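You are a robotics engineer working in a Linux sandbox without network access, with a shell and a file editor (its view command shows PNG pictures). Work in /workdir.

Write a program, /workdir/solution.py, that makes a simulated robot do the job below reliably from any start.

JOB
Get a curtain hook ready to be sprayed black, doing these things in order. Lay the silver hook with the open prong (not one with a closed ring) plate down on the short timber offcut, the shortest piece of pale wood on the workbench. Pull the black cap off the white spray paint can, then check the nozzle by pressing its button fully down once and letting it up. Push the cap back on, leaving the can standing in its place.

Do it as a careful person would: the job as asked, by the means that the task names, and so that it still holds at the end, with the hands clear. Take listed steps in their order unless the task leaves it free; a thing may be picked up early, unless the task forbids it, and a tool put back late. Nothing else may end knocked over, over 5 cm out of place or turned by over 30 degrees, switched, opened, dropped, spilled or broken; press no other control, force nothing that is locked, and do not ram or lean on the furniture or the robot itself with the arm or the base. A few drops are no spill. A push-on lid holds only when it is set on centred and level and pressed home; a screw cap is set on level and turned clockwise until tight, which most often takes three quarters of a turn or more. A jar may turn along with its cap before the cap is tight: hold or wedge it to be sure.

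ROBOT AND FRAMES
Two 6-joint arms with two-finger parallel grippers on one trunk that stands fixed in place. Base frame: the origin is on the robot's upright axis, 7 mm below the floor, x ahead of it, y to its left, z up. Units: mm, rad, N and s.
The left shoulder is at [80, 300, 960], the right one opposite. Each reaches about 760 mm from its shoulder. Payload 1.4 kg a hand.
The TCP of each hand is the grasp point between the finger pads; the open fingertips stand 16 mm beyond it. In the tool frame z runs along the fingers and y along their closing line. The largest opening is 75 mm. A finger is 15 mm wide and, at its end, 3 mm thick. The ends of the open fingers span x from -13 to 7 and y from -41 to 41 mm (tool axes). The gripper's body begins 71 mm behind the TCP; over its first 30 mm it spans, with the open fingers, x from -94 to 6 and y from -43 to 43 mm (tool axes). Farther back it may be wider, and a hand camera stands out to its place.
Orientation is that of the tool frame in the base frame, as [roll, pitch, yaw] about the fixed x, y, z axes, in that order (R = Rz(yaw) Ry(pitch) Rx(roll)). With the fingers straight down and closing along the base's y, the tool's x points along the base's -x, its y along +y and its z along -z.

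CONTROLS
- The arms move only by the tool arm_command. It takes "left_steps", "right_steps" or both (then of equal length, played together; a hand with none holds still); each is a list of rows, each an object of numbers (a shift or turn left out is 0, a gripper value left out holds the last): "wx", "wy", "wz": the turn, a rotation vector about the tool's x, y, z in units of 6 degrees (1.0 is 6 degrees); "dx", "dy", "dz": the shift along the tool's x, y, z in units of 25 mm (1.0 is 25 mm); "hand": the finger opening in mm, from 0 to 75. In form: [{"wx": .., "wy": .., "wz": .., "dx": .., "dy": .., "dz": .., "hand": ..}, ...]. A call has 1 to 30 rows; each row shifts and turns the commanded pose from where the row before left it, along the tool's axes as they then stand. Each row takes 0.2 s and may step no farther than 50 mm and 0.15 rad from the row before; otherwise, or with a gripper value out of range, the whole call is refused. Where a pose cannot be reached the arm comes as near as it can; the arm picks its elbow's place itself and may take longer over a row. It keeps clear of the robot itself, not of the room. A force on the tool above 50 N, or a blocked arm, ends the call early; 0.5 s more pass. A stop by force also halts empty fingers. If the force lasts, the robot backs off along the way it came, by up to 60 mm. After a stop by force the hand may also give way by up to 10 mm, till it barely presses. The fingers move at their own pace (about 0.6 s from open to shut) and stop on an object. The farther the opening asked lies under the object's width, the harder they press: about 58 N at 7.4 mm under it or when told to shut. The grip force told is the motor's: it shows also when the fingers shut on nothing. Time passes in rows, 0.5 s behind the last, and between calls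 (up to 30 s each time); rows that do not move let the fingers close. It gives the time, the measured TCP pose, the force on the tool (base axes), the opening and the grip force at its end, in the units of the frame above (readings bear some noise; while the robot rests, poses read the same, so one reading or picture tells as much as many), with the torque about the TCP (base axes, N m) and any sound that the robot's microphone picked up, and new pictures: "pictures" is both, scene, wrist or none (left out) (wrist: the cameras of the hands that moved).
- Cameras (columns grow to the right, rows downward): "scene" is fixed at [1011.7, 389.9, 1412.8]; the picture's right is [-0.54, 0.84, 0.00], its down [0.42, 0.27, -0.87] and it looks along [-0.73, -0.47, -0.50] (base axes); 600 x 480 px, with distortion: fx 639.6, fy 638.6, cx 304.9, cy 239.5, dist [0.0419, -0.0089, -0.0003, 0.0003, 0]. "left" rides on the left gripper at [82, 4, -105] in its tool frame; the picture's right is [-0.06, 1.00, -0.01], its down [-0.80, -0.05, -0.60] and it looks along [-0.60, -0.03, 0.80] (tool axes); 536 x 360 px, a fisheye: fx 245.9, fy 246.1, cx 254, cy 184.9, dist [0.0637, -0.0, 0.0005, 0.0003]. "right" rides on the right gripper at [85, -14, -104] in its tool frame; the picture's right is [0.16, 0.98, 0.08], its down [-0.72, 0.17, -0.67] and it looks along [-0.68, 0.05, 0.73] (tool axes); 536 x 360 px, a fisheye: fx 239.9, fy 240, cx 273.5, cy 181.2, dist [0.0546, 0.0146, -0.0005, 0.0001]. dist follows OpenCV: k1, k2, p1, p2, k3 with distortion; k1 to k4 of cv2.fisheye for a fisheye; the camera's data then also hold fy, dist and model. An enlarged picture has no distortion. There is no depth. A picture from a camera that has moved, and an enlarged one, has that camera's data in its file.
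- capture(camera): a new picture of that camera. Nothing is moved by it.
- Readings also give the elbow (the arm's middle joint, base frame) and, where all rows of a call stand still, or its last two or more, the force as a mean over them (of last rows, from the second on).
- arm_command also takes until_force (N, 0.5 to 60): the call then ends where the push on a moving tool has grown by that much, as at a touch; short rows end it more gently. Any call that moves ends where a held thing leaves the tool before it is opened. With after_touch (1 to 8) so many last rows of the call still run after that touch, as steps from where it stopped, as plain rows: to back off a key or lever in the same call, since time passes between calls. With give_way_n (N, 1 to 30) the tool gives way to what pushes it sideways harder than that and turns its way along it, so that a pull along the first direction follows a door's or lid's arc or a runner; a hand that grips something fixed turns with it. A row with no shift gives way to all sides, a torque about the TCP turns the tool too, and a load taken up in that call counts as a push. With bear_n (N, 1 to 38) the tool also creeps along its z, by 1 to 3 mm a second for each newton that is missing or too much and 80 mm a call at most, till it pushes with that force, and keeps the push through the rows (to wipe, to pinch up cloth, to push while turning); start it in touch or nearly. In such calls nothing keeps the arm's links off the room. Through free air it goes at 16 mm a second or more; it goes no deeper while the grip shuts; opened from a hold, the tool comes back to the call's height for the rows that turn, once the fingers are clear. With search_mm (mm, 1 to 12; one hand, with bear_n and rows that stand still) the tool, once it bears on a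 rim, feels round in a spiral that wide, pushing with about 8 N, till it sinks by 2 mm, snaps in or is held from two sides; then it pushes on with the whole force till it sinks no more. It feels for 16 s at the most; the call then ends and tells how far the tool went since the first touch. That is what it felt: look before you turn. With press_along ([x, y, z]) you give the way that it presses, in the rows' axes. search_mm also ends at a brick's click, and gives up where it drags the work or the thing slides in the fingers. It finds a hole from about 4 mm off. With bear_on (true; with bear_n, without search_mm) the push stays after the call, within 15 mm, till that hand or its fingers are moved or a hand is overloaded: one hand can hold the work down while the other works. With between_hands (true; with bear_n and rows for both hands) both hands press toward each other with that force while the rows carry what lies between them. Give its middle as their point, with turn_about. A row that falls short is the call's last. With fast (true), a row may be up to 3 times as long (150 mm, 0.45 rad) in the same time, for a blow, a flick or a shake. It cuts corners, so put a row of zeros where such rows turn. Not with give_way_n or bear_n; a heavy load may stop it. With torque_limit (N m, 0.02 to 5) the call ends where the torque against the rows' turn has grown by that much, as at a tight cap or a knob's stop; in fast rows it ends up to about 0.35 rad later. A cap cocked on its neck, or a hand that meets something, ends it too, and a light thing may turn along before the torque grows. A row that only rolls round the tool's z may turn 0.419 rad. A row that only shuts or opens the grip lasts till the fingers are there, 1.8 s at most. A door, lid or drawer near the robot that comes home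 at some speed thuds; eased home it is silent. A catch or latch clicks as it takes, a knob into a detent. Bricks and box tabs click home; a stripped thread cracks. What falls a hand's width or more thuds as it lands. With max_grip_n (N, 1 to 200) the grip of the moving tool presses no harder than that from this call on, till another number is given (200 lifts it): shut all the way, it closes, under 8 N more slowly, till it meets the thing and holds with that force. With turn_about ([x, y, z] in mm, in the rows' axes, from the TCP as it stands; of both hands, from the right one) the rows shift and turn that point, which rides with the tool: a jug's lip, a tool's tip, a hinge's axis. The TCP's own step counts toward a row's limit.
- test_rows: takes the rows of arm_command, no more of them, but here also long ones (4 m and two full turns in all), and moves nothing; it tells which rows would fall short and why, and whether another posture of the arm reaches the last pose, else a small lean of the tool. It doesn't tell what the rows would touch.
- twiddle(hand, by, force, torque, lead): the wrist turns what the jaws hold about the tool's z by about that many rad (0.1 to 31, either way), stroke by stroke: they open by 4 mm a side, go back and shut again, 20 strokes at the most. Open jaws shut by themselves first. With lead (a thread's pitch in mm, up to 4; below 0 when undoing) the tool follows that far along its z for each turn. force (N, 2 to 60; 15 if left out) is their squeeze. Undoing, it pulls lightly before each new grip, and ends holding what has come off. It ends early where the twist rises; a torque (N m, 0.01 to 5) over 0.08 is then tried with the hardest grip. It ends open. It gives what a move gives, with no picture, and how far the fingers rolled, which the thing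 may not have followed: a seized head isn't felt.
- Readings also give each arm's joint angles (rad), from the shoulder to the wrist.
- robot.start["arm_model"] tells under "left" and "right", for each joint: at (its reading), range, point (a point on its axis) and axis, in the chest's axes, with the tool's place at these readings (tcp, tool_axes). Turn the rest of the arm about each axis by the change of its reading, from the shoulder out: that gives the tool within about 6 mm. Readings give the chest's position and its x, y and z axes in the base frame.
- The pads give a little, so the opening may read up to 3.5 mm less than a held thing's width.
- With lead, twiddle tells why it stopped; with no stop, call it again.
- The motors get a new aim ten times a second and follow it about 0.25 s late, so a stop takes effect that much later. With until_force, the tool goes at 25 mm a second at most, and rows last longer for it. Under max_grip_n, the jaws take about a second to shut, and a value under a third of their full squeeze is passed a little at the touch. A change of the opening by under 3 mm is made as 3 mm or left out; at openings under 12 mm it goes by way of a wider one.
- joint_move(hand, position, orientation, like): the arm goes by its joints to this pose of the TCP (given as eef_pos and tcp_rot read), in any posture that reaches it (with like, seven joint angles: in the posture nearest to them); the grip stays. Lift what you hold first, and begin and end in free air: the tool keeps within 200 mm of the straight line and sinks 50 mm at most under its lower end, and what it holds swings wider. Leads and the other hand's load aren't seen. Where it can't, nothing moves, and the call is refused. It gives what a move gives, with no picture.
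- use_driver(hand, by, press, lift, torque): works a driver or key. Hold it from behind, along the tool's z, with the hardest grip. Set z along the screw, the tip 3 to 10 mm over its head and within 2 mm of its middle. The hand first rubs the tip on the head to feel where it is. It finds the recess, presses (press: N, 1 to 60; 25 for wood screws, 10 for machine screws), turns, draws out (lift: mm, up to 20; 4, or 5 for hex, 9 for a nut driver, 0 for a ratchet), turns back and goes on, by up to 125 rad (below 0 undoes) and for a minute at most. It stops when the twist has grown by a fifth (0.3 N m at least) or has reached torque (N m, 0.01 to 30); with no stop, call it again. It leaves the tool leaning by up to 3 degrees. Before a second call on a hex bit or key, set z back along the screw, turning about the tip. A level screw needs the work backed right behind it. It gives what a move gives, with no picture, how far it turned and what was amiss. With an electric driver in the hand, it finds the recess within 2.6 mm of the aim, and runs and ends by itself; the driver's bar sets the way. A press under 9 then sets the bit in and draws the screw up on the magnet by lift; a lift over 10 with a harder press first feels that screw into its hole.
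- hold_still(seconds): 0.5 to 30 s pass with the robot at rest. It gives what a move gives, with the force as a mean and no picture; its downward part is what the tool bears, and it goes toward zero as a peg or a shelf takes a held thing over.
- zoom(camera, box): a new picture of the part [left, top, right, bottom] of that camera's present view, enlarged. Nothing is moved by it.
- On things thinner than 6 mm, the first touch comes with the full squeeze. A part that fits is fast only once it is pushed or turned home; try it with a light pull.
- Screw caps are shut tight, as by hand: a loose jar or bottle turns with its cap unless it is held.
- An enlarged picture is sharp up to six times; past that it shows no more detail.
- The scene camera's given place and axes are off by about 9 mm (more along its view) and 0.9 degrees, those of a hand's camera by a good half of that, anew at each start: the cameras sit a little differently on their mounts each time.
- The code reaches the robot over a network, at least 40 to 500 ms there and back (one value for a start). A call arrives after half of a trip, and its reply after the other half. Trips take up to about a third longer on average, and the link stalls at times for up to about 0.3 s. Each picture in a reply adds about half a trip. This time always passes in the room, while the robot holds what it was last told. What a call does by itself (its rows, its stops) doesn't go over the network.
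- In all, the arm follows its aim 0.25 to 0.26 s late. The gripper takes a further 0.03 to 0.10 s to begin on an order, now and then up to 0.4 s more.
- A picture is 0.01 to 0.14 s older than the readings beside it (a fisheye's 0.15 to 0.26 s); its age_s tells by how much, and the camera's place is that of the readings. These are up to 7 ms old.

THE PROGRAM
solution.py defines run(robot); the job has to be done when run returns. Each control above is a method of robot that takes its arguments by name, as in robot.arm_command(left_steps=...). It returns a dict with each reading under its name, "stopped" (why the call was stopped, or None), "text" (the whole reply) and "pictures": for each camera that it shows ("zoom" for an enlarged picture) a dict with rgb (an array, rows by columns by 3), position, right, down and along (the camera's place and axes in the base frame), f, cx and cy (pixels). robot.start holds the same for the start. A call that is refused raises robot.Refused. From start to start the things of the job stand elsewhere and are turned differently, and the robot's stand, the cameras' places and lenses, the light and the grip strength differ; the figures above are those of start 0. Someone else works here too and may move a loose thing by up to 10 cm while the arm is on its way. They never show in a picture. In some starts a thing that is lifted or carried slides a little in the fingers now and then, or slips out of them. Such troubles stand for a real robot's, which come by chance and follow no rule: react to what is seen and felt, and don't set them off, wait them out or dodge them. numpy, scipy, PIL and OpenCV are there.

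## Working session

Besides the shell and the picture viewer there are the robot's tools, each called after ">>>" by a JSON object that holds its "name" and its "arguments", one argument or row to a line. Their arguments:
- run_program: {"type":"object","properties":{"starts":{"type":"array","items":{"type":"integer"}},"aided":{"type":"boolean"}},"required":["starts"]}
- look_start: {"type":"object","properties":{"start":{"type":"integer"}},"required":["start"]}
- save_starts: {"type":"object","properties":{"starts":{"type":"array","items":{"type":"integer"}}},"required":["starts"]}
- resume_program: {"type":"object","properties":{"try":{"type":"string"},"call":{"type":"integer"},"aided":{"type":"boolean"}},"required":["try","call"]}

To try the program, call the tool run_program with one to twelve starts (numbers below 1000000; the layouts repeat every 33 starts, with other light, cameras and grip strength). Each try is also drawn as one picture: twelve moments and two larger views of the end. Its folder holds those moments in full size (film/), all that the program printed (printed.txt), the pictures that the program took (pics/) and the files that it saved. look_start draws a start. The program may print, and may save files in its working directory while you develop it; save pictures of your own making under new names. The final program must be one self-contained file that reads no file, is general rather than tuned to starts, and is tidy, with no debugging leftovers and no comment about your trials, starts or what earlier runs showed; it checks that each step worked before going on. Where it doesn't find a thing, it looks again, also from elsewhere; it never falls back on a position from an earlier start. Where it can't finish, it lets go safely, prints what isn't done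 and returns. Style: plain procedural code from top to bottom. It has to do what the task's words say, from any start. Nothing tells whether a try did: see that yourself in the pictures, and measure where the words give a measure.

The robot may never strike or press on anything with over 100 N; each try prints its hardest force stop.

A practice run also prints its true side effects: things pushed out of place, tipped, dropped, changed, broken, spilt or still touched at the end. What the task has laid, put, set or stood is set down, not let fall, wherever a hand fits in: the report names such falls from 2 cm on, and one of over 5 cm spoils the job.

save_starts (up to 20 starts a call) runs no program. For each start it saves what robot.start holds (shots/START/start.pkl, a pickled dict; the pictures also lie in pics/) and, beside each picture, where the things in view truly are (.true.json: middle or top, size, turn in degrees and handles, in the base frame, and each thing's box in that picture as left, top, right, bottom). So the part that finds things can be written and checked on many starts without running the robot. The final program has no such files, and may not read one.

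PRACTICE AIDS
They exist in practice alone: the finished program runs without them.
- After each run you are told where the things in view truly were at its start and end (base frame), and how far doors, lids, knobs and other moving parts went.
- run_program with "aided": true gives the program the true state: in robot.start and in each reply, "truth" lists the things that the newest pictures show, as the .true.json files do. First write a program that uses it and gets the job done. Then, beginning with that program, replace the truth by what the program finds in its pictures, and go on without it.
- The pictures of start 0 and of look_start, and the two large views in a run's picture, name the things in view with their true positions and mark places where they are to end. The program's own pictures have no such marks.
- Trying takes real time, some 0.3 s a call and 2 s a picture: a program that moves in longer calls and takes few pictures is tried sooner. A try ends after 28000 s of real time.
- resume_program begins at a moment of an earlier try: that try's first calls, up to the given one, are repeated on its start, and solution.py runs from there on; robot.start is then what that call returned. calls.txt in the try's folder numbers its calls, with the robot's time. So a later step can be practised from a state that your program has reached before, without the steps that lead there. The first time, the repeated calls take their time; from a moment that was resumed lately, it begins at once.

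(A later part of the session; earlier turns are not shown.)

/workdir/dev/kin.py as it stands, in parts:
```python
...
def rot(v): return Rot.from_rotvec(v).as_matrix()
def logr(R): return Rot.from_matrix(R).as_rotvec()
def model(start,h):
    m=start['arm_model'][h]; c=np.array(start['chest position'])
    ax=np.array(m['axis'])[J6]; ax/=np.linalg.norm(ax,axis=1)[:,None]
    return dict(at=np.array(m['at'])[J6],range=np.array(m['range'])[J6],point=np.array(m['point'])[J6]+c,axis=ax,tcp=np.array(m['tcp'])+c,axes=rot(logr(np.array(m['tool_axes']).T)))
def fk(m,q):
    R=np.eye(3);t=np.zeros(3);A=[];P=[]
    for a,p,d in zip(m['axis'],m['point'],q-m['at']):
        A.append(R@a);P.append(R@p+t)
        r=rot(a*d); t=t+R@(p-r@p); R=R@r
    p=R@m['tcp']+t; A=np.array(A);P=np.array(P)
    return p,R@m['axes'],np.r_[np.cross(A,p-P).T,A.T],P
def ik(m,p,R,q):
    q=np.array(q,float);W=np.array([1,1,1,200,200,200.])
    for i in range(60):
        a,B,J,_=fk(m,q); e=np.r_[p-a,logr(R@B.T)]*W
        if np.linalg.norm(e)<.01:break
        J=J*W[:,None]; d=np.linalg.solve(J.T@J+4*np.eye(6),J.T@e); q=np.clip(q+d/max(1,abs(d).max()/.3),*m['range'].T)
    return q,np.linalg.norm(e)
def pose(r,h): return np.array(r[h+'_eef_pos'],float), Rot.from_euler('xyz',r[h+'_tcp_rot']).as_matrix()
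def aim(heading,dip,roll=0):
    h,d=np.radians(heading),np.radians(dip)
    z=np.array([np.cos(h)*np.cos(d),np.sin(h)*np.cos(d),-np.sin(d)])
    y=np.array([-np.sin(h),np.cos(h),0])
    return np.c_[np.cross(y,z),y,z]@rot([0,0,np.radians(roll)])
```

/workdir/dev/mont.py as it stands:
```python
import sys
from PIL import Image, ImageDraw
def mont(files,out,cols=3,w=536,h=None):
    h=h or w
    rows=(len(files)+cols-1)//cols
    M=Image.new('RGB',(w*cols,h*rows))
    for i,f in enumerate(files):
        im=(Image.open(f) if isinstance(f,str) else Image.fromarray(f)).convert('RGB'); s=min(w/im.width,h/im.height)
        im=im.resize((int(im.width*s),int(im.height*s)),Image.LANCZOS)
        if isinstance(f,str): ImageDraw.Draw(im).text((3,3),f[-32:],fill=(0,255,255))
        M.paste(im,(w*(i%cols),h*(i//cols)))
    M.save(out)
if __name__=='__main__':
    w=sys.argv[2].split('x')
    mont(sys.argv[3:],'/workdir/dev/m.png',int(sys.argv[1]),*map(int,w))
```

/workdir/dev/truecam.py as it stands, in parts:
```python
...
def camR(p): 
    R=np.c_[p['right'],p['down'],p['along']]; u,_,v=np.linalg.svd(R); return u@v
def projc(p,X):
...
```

```bash
cd /workdir; sed -n '5,12p;38,57p' runs/005_start4/printed.txt | cut -c1-190; python3 - <<'E'
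import sys; sys.path.insert(0,'/workdir/dev')
from kin import *
import pickle
np.set_printoptions(precision=2,suppress=True,linewidth=200)
s=pickle.load(open('shots/4/start.pkl','rb'))
L=pickle.load(open('runs/005_start4/log.pkl','rb'))
m=model(s,'right');D=[];T=[]
for r in L:
    h,p,R,q,qm=r['cmd']
    if h!='right':continue
    J=fk(m,qm)[2]; J[:3]/=1000
    T.append(J.T@np.r_[r['right_mean force'],r['right_moment']]);D.append(qm-q)
T=np.array(T);D=np.array(D)
for j in range(6):
    c=np.polyfit(D[:,j],T[:,j],1);print(j,c,np.std(T[:,j]-np.polyval(c,D[:,j])))
E
cat > dev/sfm.py <<'E'
import sys; sys.path.insert(0,'/workdir/dev')
from kin import *
from truecam import camR
import pickle,cv2
from scipy.optimize import least_squares
np.set_printoptions(precision=2,suppress=True,linewidth=200)
def rays(p,uv):
    x=(uv[:,0]-p['cx'])/p['f'];y=(uv[:,1]-p['cy'])/p['fy'];td=np.hypot(x,y);t=td.copy();k=p['dist']
    for i in range(10): t=td/(1+k[0]*t**2+k[1]*t**4+k[2]*t**6+k[3]*t**8)
    return np.c_[x/td*np.sin(t),y/td*np.sin(t),np.cos(t)]
run,st=sys.argv[1:3]
s=pickle.load(open(f'shots/{st}/start.pkl','rb'));L=pickle.load(open(f'runs/{run}/log.pkl','rb'))
for h in('left','right'):
    m=model(s,h);V=[r for r in L if h in r.get('pictures',{})]
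    sift=cv2.SIFT_create(contrastThreshold=.015);F=[]
    sd=np.std([r['pictures'][h]['rgb'].mean(2) for r in V],0); mask=cv2.erode((np.max([r['pictures'][h]['rgb'].mean(2) for r in V],0)>95).astype('u1'),np.ones((9,9)))
    for r in V:
        k,d=sift.detectAndCompute(cv2.cvtColor(r['pictures'][h]['rgb'],cv2.COLOR_RGB2GRAY),mask);F.append((rays(r['pictures'][h],np.array([a.pt for a in k])),d))
    P=[]
    for i in range(len(V)):
        for j in range(i):
            mm=[a for a,b in cv2.BFMatcher().knnMatch(F[i][1],F[j][1],2) if a.distance<.65*b.distance]
            P+=[(i,j,*F[i][0][a.queryIdx],*F[j][0][a.trainIdx]) for a in mm]
    P=np.array(P);I=P[:,0].astype(int);Jx=P[:,1].astype(int)
    p,R=pose(V[0],h);tc=R.T@(V[0]['pictures'][h]['position']-p);Rc=R.T@camR(V[0]['pictures'][h])
    Q=np.array([r['cmd'][4] for r in V]);DQ=Q-np.array([r['cmd'][3] for r in V])
    def epi(C,Rs):
        a=np.einsum('nij,nj->ni',Rs[I],P[:,2:5]);b=np.einsum('nij,nj->ni',Rs[Jx],P[:,5:8]);t=C[I]-C[Jx];t/=np.linalg.norm(t,axis=1)[:,None]
        n1=np.cross(t,a);n2=np.cross(t,b)
        return (n1*b).sum(1)/np.sqrt((n1**2).sum(1)+(n2**2).sum(1))*245
    def cams(x,free):
        C=[];Rs=[]
        for i,q in enumerate(Q):
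            p,R,_,_=fk(m,q+x[:6]+(x[12:].reshape(-1,6)[i] if free else 0));C.append(p+R@(tc+x[6:9]*300));Rs.append(R@rot(x[9:12])@Rc)
        return np.array(C),np.array(Rs)
    pri=np.array([.02]*3+[.05]*3+[.015]*3+[.03]*3)
    x=np.zeros(12);print(h,len(P),'raw',np.median(abs(epi(*cams(x,0)))))
    x=least_squares(lambda x:np.r_[epi(*cams(x,0)),x/pri*.5],x,loss='soft_l1',f_scale=.5).x
    print(' const',np.median(abs(epi(*cams(x,0)))),np.degrees(x[:6]),x[6:9]*300,np.degrees(x[9:]))
    x=np.r_[x,np.zeros(6*len(V))];pri=np.r_[pri,[.008]*6*len(V)]
    x=least_squares(lambda x:np.r_[epi(*cams(x,1)),x/pri*.4],x,loss='cauchy',f_scale=.7,max_nfev=25).x
    print(' free',np.median(abs(epi(*cams(x,1)))),np.degrees(x[:6]),x[6:9]*300,np.degrees(x[9:12]))
    for i in range(1,10): print(np.degrees(x[12:].reshape(-1,6)[i]),np.sign(Q[i]-Q[i-1]),Q[i])
E
python3 dev/sfm.py 005_start4 4
```

```text
left 10.5 [ 445.   233.5 1088.6] err [-1.7 -0.   5.4] dq [ -2.   -7.8 -10.4   9.2  -9.3  -8.3] None [-0.3, -0.8, 1.8] [-0.22, 0.36, 2.21] [-0.01, 0.02, -0.06]
left 13.0 [ 390.9  328.3 1113. ] err [ 0.8 -0.2  0.4] dq [ 4.2 -4.6  5.3 -8.8  6.9  1.6] None [-3.2, -1.8, -3.0] [-3.47, -1.37, -3.69] [0.01, -0.06, 0.04]
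left 15.7 [ 428.8  178.9 1098.2] err [ 0.7  1.1 -2.6] dq [-4.5 11.7 -8.7 11.8 -4.9 -6.7] None [1.7, 0.1, 1.8] [1.44, 0.16, 0.74] [0.04, 0.04, -0.03]
left 18.4 [ 376.2  141.  1125. ] err [-0.4  0.6 -0. ] dq [-5.1 -8.1 10.8 -7.9 -9.1 -0.6] None [-1.3, 1.0, -2.9] [-2.21, 1.71, -3.93] [-0.07, -0.02, -0.01]
left 21.6 [ 422.5  368.5 1112.5] err [-2.5 -1.4  1.7] dq [ 6.2 -1.6 -9.5 17.   8.5  0.7] None [-0.7, -1.0, 0.6] [-1.32, -0.77, -0.11] [-0.02, 0.07, 0.06]
left 24.1 [ 361.6  234.8 1117.4] err [-0.3  0.9 -1. ] dq [ -8.2  -5.2   9.1  -5.5 -12.7  -7.6] None [-0.9, 1.2, -3.1] [-2.0, 1.26, -3.69] [-0.02, -0.04, -0.05]
left 27.0 [ 402.9   91.9 1107.6] err [-1.2  3.4  1.8] dq [ -2.2 -17.5  18.2  -8.   10.2   6.4] None [-4.1, 2.5, -4.0] [-5.2, 3.58, -6.11] [0.0, -0.03, 0.04]
left 30.0 [ 376.   257.9 1130.4] err [ 2.8 -1.9  1.4] dq [  3.5   9.5 -13.7  -0.3  -3.3  -5.9] None [2.0, -0.8, 3.3] [2.97, -1.24, 2.79] [-0.01, 0.01, -0.05]
right 86.5 [ 380. -330. 1100.] err [-2.2  0.5  0.9] dq [ 1.9 -8.9  5.9  1.   2.9  3.3] None [-3.3, 1.6, -4.1] [-3.87, 0.82, -5.12] [-0.07, -0.04, -0.04]
right 89.2 [ 450. -330.  960.] err [-1.7 -2.8  2. ] dq [-8.4 -9.8  7.4 -0.4 -4.1 -6.8] None [-6.2, 0.3, -2.0] [-7.43, 0.48, -3.43] [0.02, 0.01, 0.0]
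right 92.7 [ 450. -330.  850.] err [ 2.3 -1.3  5.3] dq [ -4.2  -6.5 -12.4   9.1  -4.5  -5.7] None [0.6, 0.1, 2.1] [0.46, -0.51, 1.93] [0.02, 0.0, 0.04]
right 94.5 [ 450. -330.  830.] err [ 2.5 -1.4  5.6] dq [-4.  -9.4 -9.2  6.8 -3.7 -5.6] None [-1.0, -0.5, 2.5] [0.44, 0.19, 1.63] [0.01, 0.0, -0.04]
right 96.1 [ 450. -330.  820.] err [ 2.1 -1.2  5.1] dq [-4.  -8.9 -7.8  6.9 -4.5 -5.5] None [-0.4, -0.1, 1.9] [-0.68, -0.62, 2.02] [0.02, 0.04, 0.05]
right 97.6 [ 450. -330.  810.] err [ 2.6 -1.2 12.4] dq [ -3.2 -22.9 -15.5  24.4  -2.8  -4.8] None [0.3, 0.1, 5.3] [0.73, -0.66, 6.8] [0.03, 0.01, 0.05]
right 99.2 [ 450. -330.  800.] err [ 2.6 -1.2 22.1] dq [ -3.2 -39.4 -28.6  54.1  -2.8  -4.8] None [1.4, -0.3, 8.3] [1.94, -0.61, 9.9] [0.02, -0.07, 0.02]
right 100.8 [ 450. -330.  790.] err [ 2.4 -1.5 31.6] dq [ -4.  -57.3 -38.6  82.   -2.8  -5.5] None [2.6, 0.1, 14.4] [2.55, -0.65, 14.51] [0.02, -0.04, 0.06]
right 102.3 [ 450. -330.  780.] err [ 2.4 -1.5 41.2] dq [ -4.  -75.6 -48.4 110.1  -2.8  -5.5] None [0.3, 0.0, 17.8] [0.27, -0.24, 18.22] [0.04, -0.06, 0.03]
right 103.9 [ 450. -330.  770.] err [ 2.4 -1.5 51. ] dq [ -4.  -95.2 -56.9 138.1  -2.8  -5.5] None [-0.6, -0.8, 23.4] [-0.67, 0.02, 22.82] [-0.01, -0.03, 0.05]
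right 105.4 [ 450. -330.  760.] err [ 2.4 -1.6 60.7] dq [  -4.1 -113.6  -66.7  168.3   -2.7   -5.7] None [-0.6, -0.8, 25.9] [-1.55, -0.18, 26.79] [-0.01, -0.07, 0.08]
right 106.9 [ 450. -330.  750.] err [ 1.9 -1.5 69.4] dq [  -3.9 -133.2  -70.   193.3   -2.5   -5.5] None [-2.7, 0.7, 30.1] [-1.84, -0.18, 31.03] [-0.02, -0.05, 0.02]
right 108.4 [ 450. -330.  760.] err [ 2.4 -1.3 60.7] dq [  -2.3 -115.8  -63.2  164.8    0.4   -3.8] None [-0.8, 0.3, 27.6] [-0.49, -0.51, 27.09] [-0.02, 0.12, 0.07]
right 110.0 [ 450. -330.  770.] err [ 2.4 -1.1 51. ] dq [ -0.9 -95.6 -56.1 137.4   2.4  -4.4] None [1.5, -0.1, 23.4] [0.9, -0.71, 22.41] [0.01, 0.1, 0.0]
right 111.5 [ 450. -330.  780.] err [ 2.4 -1.2 41.4] dq [ -1.1 -76.3 -47.9 110.    2.4  -4.6] None [2.0, -0.2, 18.1] [1.34, -0.12, 18.08] [-0.04, 0.07, 0.02]
right 113.0 [ 450. -330.  790.] err [ 2.4 -1.1 31.7] dq [ -0.9 -57.9 -38.   81.5   2.4  -4.4] None [1.3, 0.6, 14.6] [1.36, -0.48, 14.08] [0.02, 0.07, 0.05]
right 114.7 [ 450. -330.  800.] err [ 2.5 -1.2 22.1] dq [ -1.1 -40.1 -27.3  53.1   2.4  -4.6] None [-2.2, -0.2, 11.1] [-1.76, -0.27, 9.88] [-0.03, 0.05, 0.02]
right 116.2 [ 450. -330.  810.] err [ 2.4 -1.1 12.4] dq [ -0.9 -24.  -13.5  23.2   2.4  -4.4] None [-0.8, -0.6, 6.2] [0.07, -0.06, 5.63] [-0.08, 0.06, 0.05]
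right 117.9 [ 450. -330.  830.] err [-2.7 -0.8 -3.4] dq [-1.2  5.4  6.9 -1.5  2.3 -2.9] None [-2.1, -0.3, -0.8] [-2.91, -0.17, -1.46] [-0.03, -0.03, 0.02]
right 121.8 [ 450. -330.  960.] err [-1.7 -0.9 -4.8] dq [-1.2  8.1  8.3 -0.7  2.6 -2.8] None [-1.7, 1.1, -2.0] [-3.36, -0.03, -2.59] [0.02, -0.03, -0.01]
0 [24.31 -0.01] 0.11639631363489164
1 [85.42  0.14] 0.9924173284828176
2 [91.48  0.32] 0.7905526023053665
3 [2.82 0.29] 0.7968553332422802
4 [-5.95  0.04] 0.07046047748636075
5 [ 4.82 -0.01] 0.049221841135577545
left 3804 raw 1.9919659402719576
 const 0.6964508117573518 [-0.    1.01 -4.71  2.48 -1.29  2.1 ] [  1.34 -14.44  -4.05] [-1.39 -0.88  0.83]
 free 0.3470706904716715 [-0.    1.25 -1.35 -1.81 -1.8   0.92] [-5.56 -3.27  6.49] [-0.59  0.3   0.42]
[ 0.43 -0.04  0.09 -0.29  0.24  0.36] [-1.  1. -1.  1. -1. -1.] [-0.12  0.14  1.14  1.46  1.38 -0.46]
[-0.17 -0.05  0.04  0.08 -0.01 -0.05] [ 1. -1.  1. -1.  1.  1.] [ 0.27 -0.01  1.51  0.89  1.47 -0.03]
[-0.32  0.11 -0.02  0.19 -0.12 -0.15] [ 1.  1. -1.  1.  1. -1.] [ 0.49  0.04  1.26  1.26  1.48 -0.54]
[ 0.43 -0.05 -0.09  0.2  -0.02  0.45] [-1. -1.  1. -1. -1. -1.] [-0.2  -0.08  1.5   0.99  1.39 -0.61]
[-0.21 -0.24  0.16 -0.15  0.05 -0.17] [ 1.  1. -1.  1.  1.  1.] [ 0.29 -0.04  1.35  1.33  1.68 -0.16]
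[-0.39  0.18  0.32 -0.26 -0.12 -0.32] [ 1.  1. -1.  1. -1. -1.] [ 0.53  0.31  0.96  1.39  1.4  -0.63]
[ 0.27 -0.33  0.33 -0.17  0.1   0.11] [-1. -1.  1. -1.  1.  1.] [ 0.16 -0.03  1.28  1.31  1.55 -0.25]
[ 0.1   0.21 -0.43  0.33  0.19 -0.07] [ 1.  1. -1. -1.  1.  1.] [ 0.5   0.12  1.25  1.05  1.68 -0.14]
[ 1.43  0.82 -0.41 -0.35  1.48  0.74] [-1. -1.  1. -1.  1.  1.] [0.48 0.05 1.31 1.05 1.79 0.25]
right 5611 raw 1.213165996575001
 const 0.43376718460025726 [-0.    2.32 -1.89 -1.9   1.6  -0.88] [  4.21  -8.32 -11.88] [-0.48  0.11  0.91]
 free 0.23940073530197414 [-0.    0.55 -0.83 -1.45  2.14 -0.58] [ 1.08 -4.54 -4.25] [-0.55  0.24  0.88]
[ 0.07 -0.17  0.18 -0.26  0.02  0.09] [-1. -1.  1. -1. -1. -1.] [-0.11  0.12  1.14  1.34  1.46 -0.44]
[ 0.09 -0.06 -0.19  0.05  0.09 -0.05] [-1. -1.  1. -1. -1.  1.] [-0.4  -0.12  1.57  1.09  1.21 -0.25]
[-0.1  -0.04 -0.2   0.11 -0.08 -0.05] [ 1.  1. -1.  1.  1.  1.] [ 0.02 -0.07  1.42  1.3   1.49 -0.18]
[-0.12 -0.01 -0.08  0.04  0.13  0.05] [ 1.  1. -1. -1. -1. -1.] [ 0.09  0.14  1.16  1.26  1.46 -0.27]
[-0.27 -0.05 -0.34  0.59 -0.12 -0.2 ] [ 1. -1.  1. -1. -1.  1.] [ 0.5  -0.02  1.48  1.03  1.45 -0.08]
[-0.02  0.17  0.23 -0.39 -0.14 -0.02] [-1.  1. -1.  1.  1.  1.] [-0.22  0.21  1.01  1.39  1.59  0.4 ]
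[-0.21 -0.29  0.33 -0.16 -0.06 -0.06] [ 1. -1.  1. -1. -1. -1.] [ 0.06 -0.18  1.7   0.91  1.53 -0.36]
[-0.09  0.06 -0.32  0.28 -0.05 -0.04] [ 1.  1. -1.  1.  1.  1.] [ 0.24  0.13  1.27  1.19  1.66 -0.16]
[ 0.1   0.21  0.09 -0.11 -0.03 -0.02] [-1. -1.  1. -1.  1.  1.] [-0.2  -0.21  1.69  0.9   1.67  0.29]
```

```bash
cd /workdir
cat > dev/probe_common.py <<'E'
import pickle
LOG=[]
def rows(p0,R0,p1,R1,step=30,turn=.12):
    w=logr(R0.T@R1)
    n=int(max(1,np.ceil(np.linalg.norm(p1-p0)/step),np.ceil(np.linalg.norm(w)/turn)))
    out=[];R=R0
    for i in range(n):
        d=R.T@(p1-p0)/n/25; v=np.degrees(w/n)/6
        out.append(dict(dx=d[0],dy=d[1],dz=d[2],wx=v[0],wy=v[1],wz=v[2]))
        R=R@rot(w/n)
    return [{k:float(v) for k,v in o.items()} for o in out]
def run(robot):
    np.set_printoptions(precision=1,suppress=True,linewidth=200)
    s=robot.start
    M={h:model(s,h) for h in('left','right')}
    cmd={h:pose(s,h) for h in M}; Q={h:M[h]['at'] for h in M}
    def go(h,p,R,pictures='none',hand=None,step=30,**k):
        p=np.array(p,float)
        q,e=ik(M[h],p,R,Q[h])
        if e>.5 or (abs(q[:,None]-M[h]['range'])<.05).any(): print('unreachable',h,p); return
        Q[h]=q
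        st=rows(*cmd[h],p,R,step)+[{},{}]
        if hand is not None: st[0]['hand']=hand
        r=robot.arm_command(**{h+'_steps':st},pictures=pictures,**k)
        cmd[h]=(p,R); a,B=pose(r,h); qm,_=ik(M[h],a,B,q)
        print(h,r['t'],p,'err',a-p,'dq',(qm-q)*1000,r['stopped'],r.get(h+'_mean force'),r[h+'_moment'])
        r['cmd']=(h,p,R,q,qm);LOG.append(r); return r
    def zoom(c,b):
        r=robot.zoom(camera=c,box=[int(v) for v in b]);r['cam']=c;r['box']=b;LOG.append(r)
    def szoom(p,half):
        c=s['pictures']['scene'];d=np.array(p)-c['position'];z=d@c['along'];u=c['cx']+c['f']*(d@c['right'])/z;v=c['cy']+c['f']*(d@c['down'])/z;w=c['f']*half/z
        zoom('scene',[max(0,u-w),max(0,v-w),min(600,u+w),min(480,v+w)])
    try: body(robot,go,zoom,szoom,M,cmd,Q)
    finally: pickle.dump(LOG,open('log.pkl','wb'))
E
cat > dev/probe3.py <<'E'
def body(robot,go,zoom,szoom,M,cmd,Q):
    for h,sg in(('left',1),('right',-1)):
        go(h,[380,sg*300,1000],aim(0,85))
        go(h,[380,sg*330,1100],aim(0,65))
    p=np.array([500,60,1060.])
    for R,hand in ((aim(-10,38),75),(aim(-10,38,90),75),(aim(-10,38,-90),75),(aim(-10,38),0),(aim(-10,38),40)):
        go('left',p,aim(-10,38)); go('left',p,R,'wrist',hand=hand)
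        szoom(p-100*R[:,2]-20*R[:,0],170); szoom(p-30*R[:,2]-20*R[:,0],80)
        zoom('left',[160,110,350,260])
    # wrist stiffness: fingertips on the offcut's near end
    go('left',[390,20,950],aim(-25,25),hand=0)
    r=go('left',[390,20,845],aim(-25,25),step=10)
    m=M['left'];q0=r['cmd'][3];J=fk(m,r['cmd'][4])[2]
    for F in (2,4,6,9,12,15,18,21,15,9,4,0):
        q=q0+J[:3].T@[0,0,-F]/1000/np.array([80,80,80,10,10,10])
        r=go('left',*fk(m,q)[:2],step=6)
        print('   ',F,r['left_eef_pos'],r['left_tcp_rot'])
        if F in(2,21): szoom([350,30,880],110)
        if r['stopped']:break
    go('left',[390,20,950],aim(-25,25),hand=75)
    go('left',[380,330,1100],aim(0,65))
    go('right',[470,-198,1060],aim(14,55),'wrist');zoom('right',[170,0,370,220])
    go('right',[515,-187,1050],aim(14,55),'wrist');zoom('right',[170,0,370,220]);zoom('right',[220,0,320,100]);zoom('right',[0,0,536,360]);zoom('right',[100,0,436,150])
    szoom([525,-185,910],100)
E
cat dev/kin.py dev/probe_common.py dev/probe3.py > solution.py
```

```text
(no output)
```

>>> {"name": "run_program", "arguments": {
  "starts": [4],
  "aided": true
}}

```text
start 4: the program ran to its end; ended at 97 s after 55 calls; force stops 0; side effects: none; picture: runs/006_start4/film.png
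truly, at the start (base frame, mm): open hook middle [435.0, 253.0, 830.0], turned -168.0 degrees; timber offcut middle [470.0, 54.0, 826.0], turned -157.0 degrees; spray paint can middle [525.0, -185.0, 896.0], turned -39.0 degrees; spray can cap middle [525.0, -185.0, 990.0], turned -39.0 degrees; ring hook middle [638.0, 205.0, 817.0], turned -94.0 degrees; long driver bit middle [676.0, -277.0, 854.0], turned -134.0 degrees; hook ring middle [661.0, 203.0, 813.0], turned to -7.0 degrees (shut -7.0, open 187.0); drill battery middle [687.0, -393.0, 837.0], turned -77.0 degrees; pilot bit middle [704.0, -248.0, 864.0], turned -134.0 degrees; bit block middle [704.0, -248.0, 824.0], turned -134.0 degrees; ring hook middle [649.0, 105.0, 817.0], turned -102.0 degrees; hook ring middle [671.0, 100.0, 813.0], turned to -7.0 degrees (shut -7.0, open 187.0); ring hook middle [742.0, 224.0, 817.0], turned -91.0 degrees; two-by-four middle [635.0, 576.0, 826.0], turned -87.0 degrees; wood screw middle [611.0, 10.0, 810.0], turned 8.0 degrees; drill battery middle [693.0, -77.0, 837.0], turned -82.0 degrees
truly, at the end (base frame, mm): open hook middle [435.0, 253.0, 830.0], turned -168.0 degrees; timber offcut middle [470.0, 54.0, 826.0], turned -157.0 degrees; spray paint can middle [525.0, -185.0, 896.0], turned -39.0 degrees; spray can cap middle [525.0, -185.0, 990.0], turned -39.0 degrees; blue cordless drill middle [704.0, -75.0, 974.0], turned -82.0 degrees; blue drill speed switch middle [711.0, -74.0, 1083.0], slid to 0.0 (shut 0.0, open 13.0); blue drill direction switch middle [719.0, -78.0, 1004.0], slid to 5.0 (shut -5.0, open 5.0); blue drill trigger middle [740.0, -70.0, 982.0], slid to -0.0 (shut 0.0, open 9.0); long driver bit middle [676.0, -277.0, 854.0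], turned -134.0 degrees; pilot bit middle [704.0, -248.0, 864.0], turned -134.0 degrees; blue drill clutch collar middle [785.0, -63.0, 1047.0], turned to 120.0 degrees (shut 0.0, open 300.0); drill battery middle [693.0, -77.0, 837.0], turned -82.0 degrees; bit block middle [704.0, -248.0, 824.0], turned -134.0 degrees; wood screw middle [611.0, 10.0, 810.0], turned 8.0 degrees; blue drill chuck middle [828.0, -57.0, 1047.0], turned to -0.0 degrees (shut 0.0, open 360.0); drill battery middle [687.0, -393.0, 837.0], turned -77.0 degrees
truly, parts that move: hook ring turns from -7 (shut) to 187 (open) degrees: -7 at the start, -7 to -7 on the way, -7 at the end; hook ring turns from -7 (shut) to 187 (open) degrees: -7 at the start, -7 to -7 on the way, -7 at the end; blue drill direction switch slides from -5 (shut) to 5 (open) mm: 5 at the start, 5 to 5 on the way, 5 at the end; blue drill lamp switch slides from 0 (shut) to 13 (open) mm: 0 at the start, 0 to 0 on the way, 0 at the end; hook ring turns from -7 (shut) to 187 (open) degrees: -7 at the start, -7 to -7 on the way, -7 at the end; blue drill trigger slides from 0 (shut) to 9 (open) mm: -0 at the start, -0 to -0 on the way, -0 at the end; blue drill speed switch slides from 0 (shut) to 13 (open) mm: 0 at the start, 0 to 0 on the way, 0 at the end; blue drill clutch collar turns from 0 (shut) to 300 (open) degrees: 120 at the start, 120 to 120 on the way, 120 at the end
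 2.726]
left 58.9 [367.2  41.5 804.9] err [ 24.4 -24.4  46. ] dq [   1.7  -37.2  -23.4 -134.6   12.1    1.1] None [0.3, 0.9, 6.64] [-0.03, -0.11, -0.05]
    6 [391.6, 17.1, 850.9] [-3.117, 1.157, 2.726]
left 61.3 [354.4  53.7 786.9] err [ 37.3 -35.4  62.4] dq [  -1.   -49.4  -33.5 -194.8   16.4    0.8] None [-0.42, -0.41, 9.34] [-0.06, -0.1, -0.01]
    9 [391.7, 18.3, 849.3] [-3.119, 1.154, 2.725]
left 63.6 [340.7  66.8 770.2] err [ 49.6 -49.   78. ] dq [   1.6  -65.3  -46.  -245.5   22.     4.3] None [0.12, 1.18, 11.57] [-0.08, -0.18, -0.04]
    12 [390.3, 17.8, 848.2] [-3.117, 1.148, 2.725]
left 65.9 [326.3  80.7 755.2] err [ 63.8 -61.5  91.9] dq [  -0.4  -80.3  -55.1 -303.4   27.4    2.3] None [-0.56, 0.55, 14.29] [-0.13, -0.18, -0.02]
    15 [390.1, 19.2, 847.1] [-3.124, 1.145, 2.719]
left 68.2 [311.3  95.3 741.7] err [ 77.7 -75.3 103.3] dq [   0.6  -92.1  -63.6 -364.    34.5    1.6] None [0.24, -0.49, 16.91] [-0.15, -0.21, 0.02]
    18 [389.0, 20.0, 845.0] [-3.131, 1.141, 2.712]
left 70.2 [295.7 110.5 729.9] err [ 92.5 -91.  112.6] dq [   2.  -100.9  -77.3 -420.8   38.6    1.5] None None [-0.23, -0.25, -0.05]
    21 [388.2, 19.5, 842.5] [-3.135, 1.135, 2.705]
left 73.9 [326.3  80.7 755.2] err [ 63.7 -61.6  92.2] dq [  -0.9  -82.8  -56.3 -298.1   24.9    1.5] None [0.68, -0.57, 12.1] [-0.09, -0.22, -0.01]
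    15 [390.0, 19.1, 847.4] [-3.125, 1.143, 2.716]
left 77.0 [354.4  53.7 786.9] err [ 35.6 -35.7  63.1] dq [   2.9  -55.   -29.5 -192.9   18.1    1.7] None [-0.16, 1.14, 7.14] [-0.09, -0.14, -0.01]
    9 [390.0, 18.0, 850.0] [-3.119, 1.154, 2.723]
left 79.9 [375.2  33.8 817.7] err [ 16.9 -15.9  33.9] dq [  0.2 -29.  -14.  -97.2  10.1   3.3] None [-1.06, 0.55, 2.03] [-0.08, -0.08, -0.01]
    4 [392.1, 17.9, 851.6] [-3.112, 1.159, 2.735]
left 82.5 [390.  20. 845.] err [ 2.6 -2.8  7.7] dq [  0.6  -8.8   0.9 -22.7   1.3  -0.4] None [0.7, -0.77, -1.23] [0.0, 0.01, -0.03]
    0 [392.6, 17.2, 852.7] [-3.115, 1.163, 2.73]
left 84.6 [390.  20. 950.] err [-1.1  2.  -1. ] dq [ -2.   -7.3  24.2 -30.8  -2.3  -1.9] None [-0.39, 0.56, -2.91] [-0.05, -0.05, -0.01]
left 88.3 [ 380.  330. 1100.] err [-4.1  1.8  1. ] dq [-15.8 -30.9  32.9 -18.8 -19.6 -10.3] None [-3.46, -0.93, -3.54] [0.03, 0.0, 0.03]
right 90.8 [ 470. -198. 1060.] err [-4.7 -1.5  0.2] dq [-2.6 -8.9  5.6 14.2 -5.2 -2.3] None [-5.52, -1.74, -4.35] [-0.01, 0.07, 0.05]
right 93.4 [ 515. -187. 1050.] err [-3.  -0.9  2.2] dq [ -1.9 -11.8   7.9   3.9  -4.8  -1.7] None [-5.76, -1.42, -4.12] [0.01, 0.02, 0.0]
```

```bash
cd /workdir; cat > dev/geo.py <<'E'
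import sys; sys.path.insert(0,'/workdir/dev')
from kin import *
from truecam import camR,projc
from mont import mont
import pickle,cv2
L=pickle.load(open('runs/006_start4/log.pkl','rb'))
for r in L:
    if r.get('t')==70.2: print([l for l in r['text'].split('\n') if not l.startswith(('right','chest'))])
ims=[]
for r in L:
    if 't' in r: p,R=pose(r,'left')
    elif r['cam']=='scene':
        c=r['pictures']['zoom'];im=(255*(c['rgb']/255.)**.55).astype('u1').copy()
        v=R.T@(p-c['position']);ax=1 if abs(v[0])>abs(v[1]) else 0
        def P(a,z):
            t=np.zeros(3);t[ax]=a;t[2]=z
            return tuple(int(x) for x in projc(c,(p+R@t-c['position'])@camR(c)))
        for a in range(-140,141,20):
            for z in range(-260,21,20): cv2.circle(im,P(a,z),2 if a%100==0 or z%100==0 else 1,(0,255,0) if a>=0 else (0,255,255),-1)
        ims.append(im)
mont([ims[i] for i in(0,2,4,1,3,7)],'dev/m.png',3,560)
E
python3 dev/geo.py
```

```text
['t: 70.2', 'left_eef_pos: [388.2, 19.5, 842.5]', 'left_tcp_rot: [-3.135, 1.135, 2.705]', 'left_contact_force: [0.1, -0.1, 17.7]', 'left_moment: [-0.23, -0.25, -0.05]', 'left_finger_gap: 0.0', 'left_grip_force: 44.6', 'left_joint angles: [0.819, 0.374, 0.0, 2.498, -0.834, 1.908, 0.168]', 'left_elbow: [138.9, 215.0, 1205.8]', "left hand out of reach, approached as far as the arm can: row 5 (row 5: the arm would meet the robot's body; short by 5.0 mm and 0.017 rad)", "left joints allow a turn about the tool's z of: [1.222, 0.0]"]
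```

View /workdir/dev/m.png

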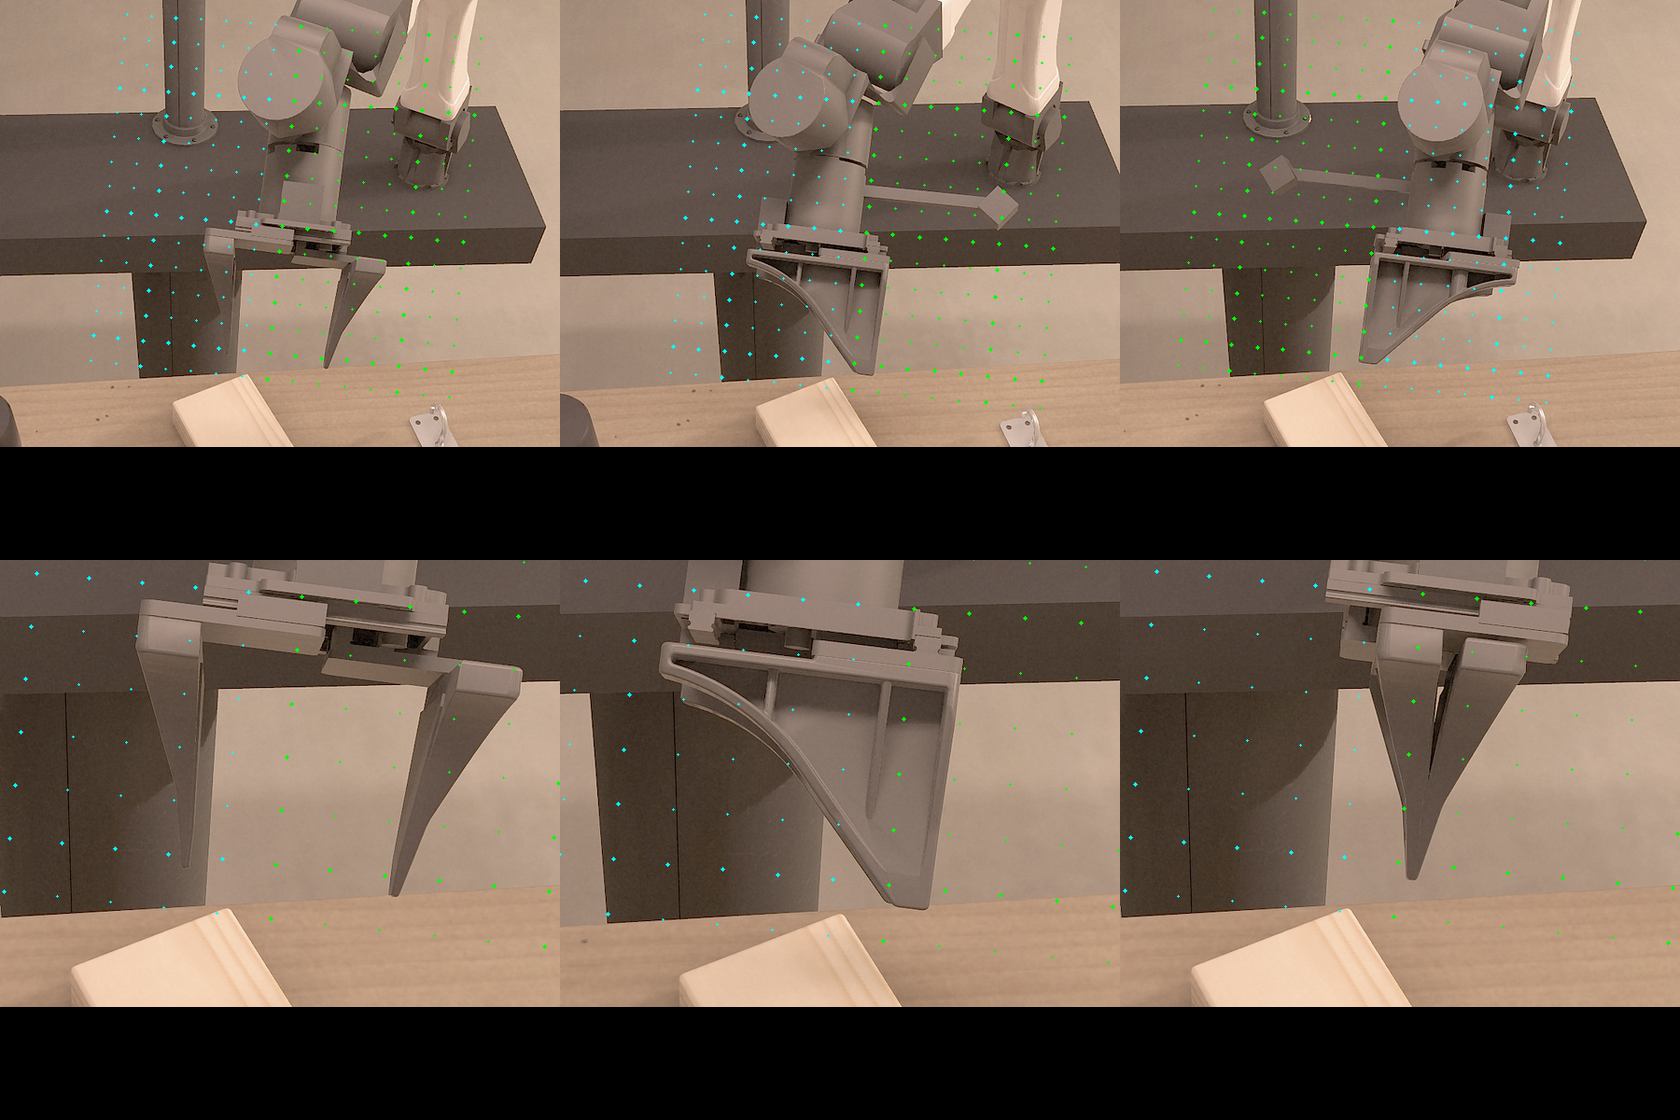

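```bash
cd /workdir
cd runs/006_start4/pics; ls *.png | tr '\n' ' '; python3 /workdir/dev/mont.py 4 450 009_zoom.png 024_zoom.png 050_right.png 051_zoom.png 052_zoom.png 053_zoom.png 054_zoom.png 055_zoom.png; cat 05[1-4]_zoom.json 050_right.json
```

```text
000_left.png 000_right.png 000_scene.png 008_left.png 009_zoom.png 010_zoom.png 011_zoom.png 013_left.png 015_zoom.png 016_zoom.png 017_zoom.png 020_left.png 021_zoom.png 022_zoom.png 024_zoom.png 026_left.png 028_zoom.png 029_zoom.png 030_zoom.png 032_left.png 034_zoom.png 035_zoom.png 036_zoom.png 041_zoom.png 051_zoom.png 061_right.png 062_zoom.png 063_right.png 065_zoom.png 066_zoom.png 067_zoom.png 068_zoom.png 069_zoom.png {"position": [924.7, -15.7, 1604.0], "right": [0.0529, 0.9986, 0.0], "down": [0.7546, -0.0399, -0.655], "along": [-0.654, 0.0346, -0.7557], "f": 2010.6, "cx": 269.5, "cy": 157.6, "age_s": 0.12}Traceback (most recent call last):
  File "/workdir/dev/mont.py", line 15, in <module>
    mont(sys.argv[3:],'/workdir/dev/m.png',int(sys.argv[1]),*map(int,w))
    ~~~~^^^^^^^^^^^^^^^^^^^^^^^^^^^^^^^^^^^^^^^^^^^^^^^^^^^^^^^^^^^^^^^^
  File "/workdir/dev/mont.py", line 8, in mont
    im=(Image.open(f) if isinstance(f,str) else Image.fromarray(f)).convert('RGB'); s=min(w/im.width,h/im.height)
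        ~~~~~~~~~~^^^
    fp = builtins.open(filename, "rb")
FileNotFoundError: [Errno 2] No such file or directory: '050_right.png'
cat: 050_right.json: No such file or directory
```

View /workdir/dev/m.png

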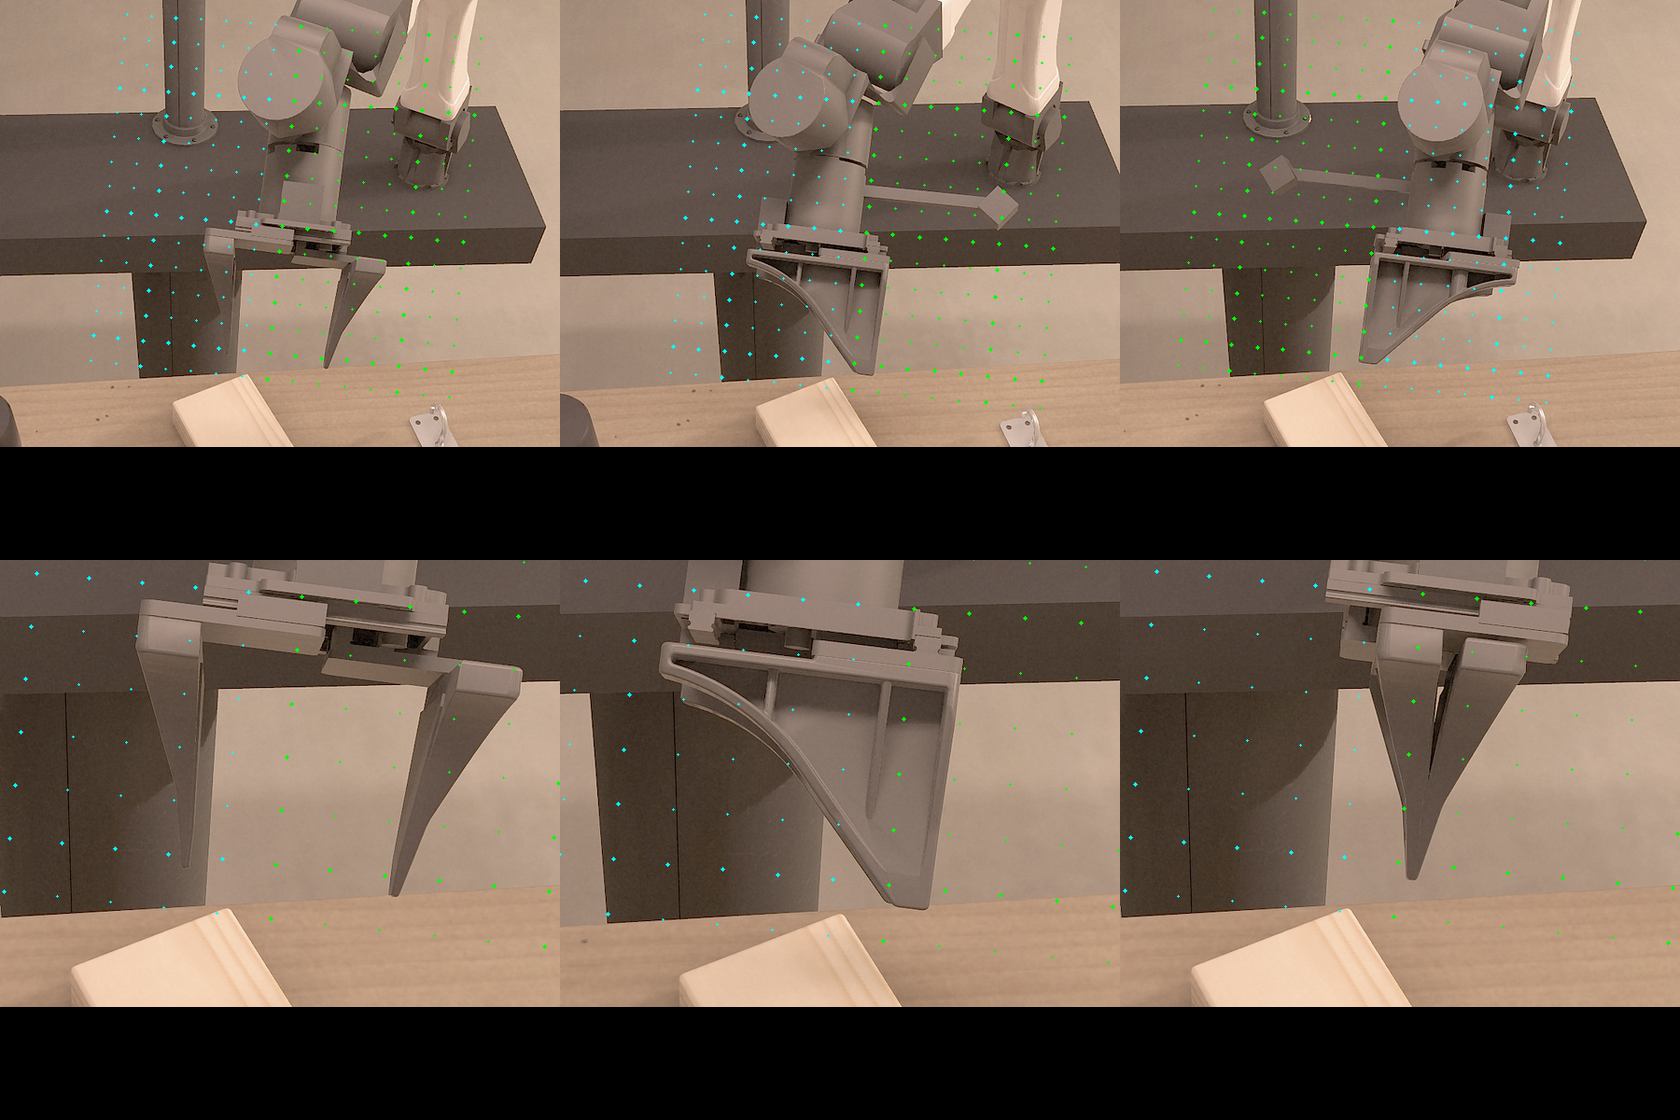

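```bash
cd /workdir/runs/006_start4/pics; rm /workdir/dev/m.png; python3 /workdir/dev/mont.py 4 450 011_zoom.png 030_zoom.png 063_right.png 065_zoom.png 066_zoom.png 067_zoom.png 068_zoom.png 069_zoom.png; for f in 06[5-8]_zoom.json 063_right.json; do cut -c130- $f; echo; done
```

```text
343, -0.2798], "f": 476.9, "cx": 246.0, "cy": 469.5, "age_s": 0.215}

343, -0.2798], "f": 950.5, "cx": 229.3, "cy": 893.0, "age_s": 0.215}

343, -0.2798], "f": 124.9, "cx": 267.8, "cy": 267.8, "age_s": 0.226}

343, -0.2798], "f": 275.1, "cx": 255.0, "cy": 441.3, "age_s": 0.216}

343, -0.2798], "f": 243.0, "cx": 262.1, "cy": 188.1, "fy": 243.2, "dist": [0.0617, 0.0095, 0.0033, -0.0005], "model": "fisheye", "age_s": 0.215}
```

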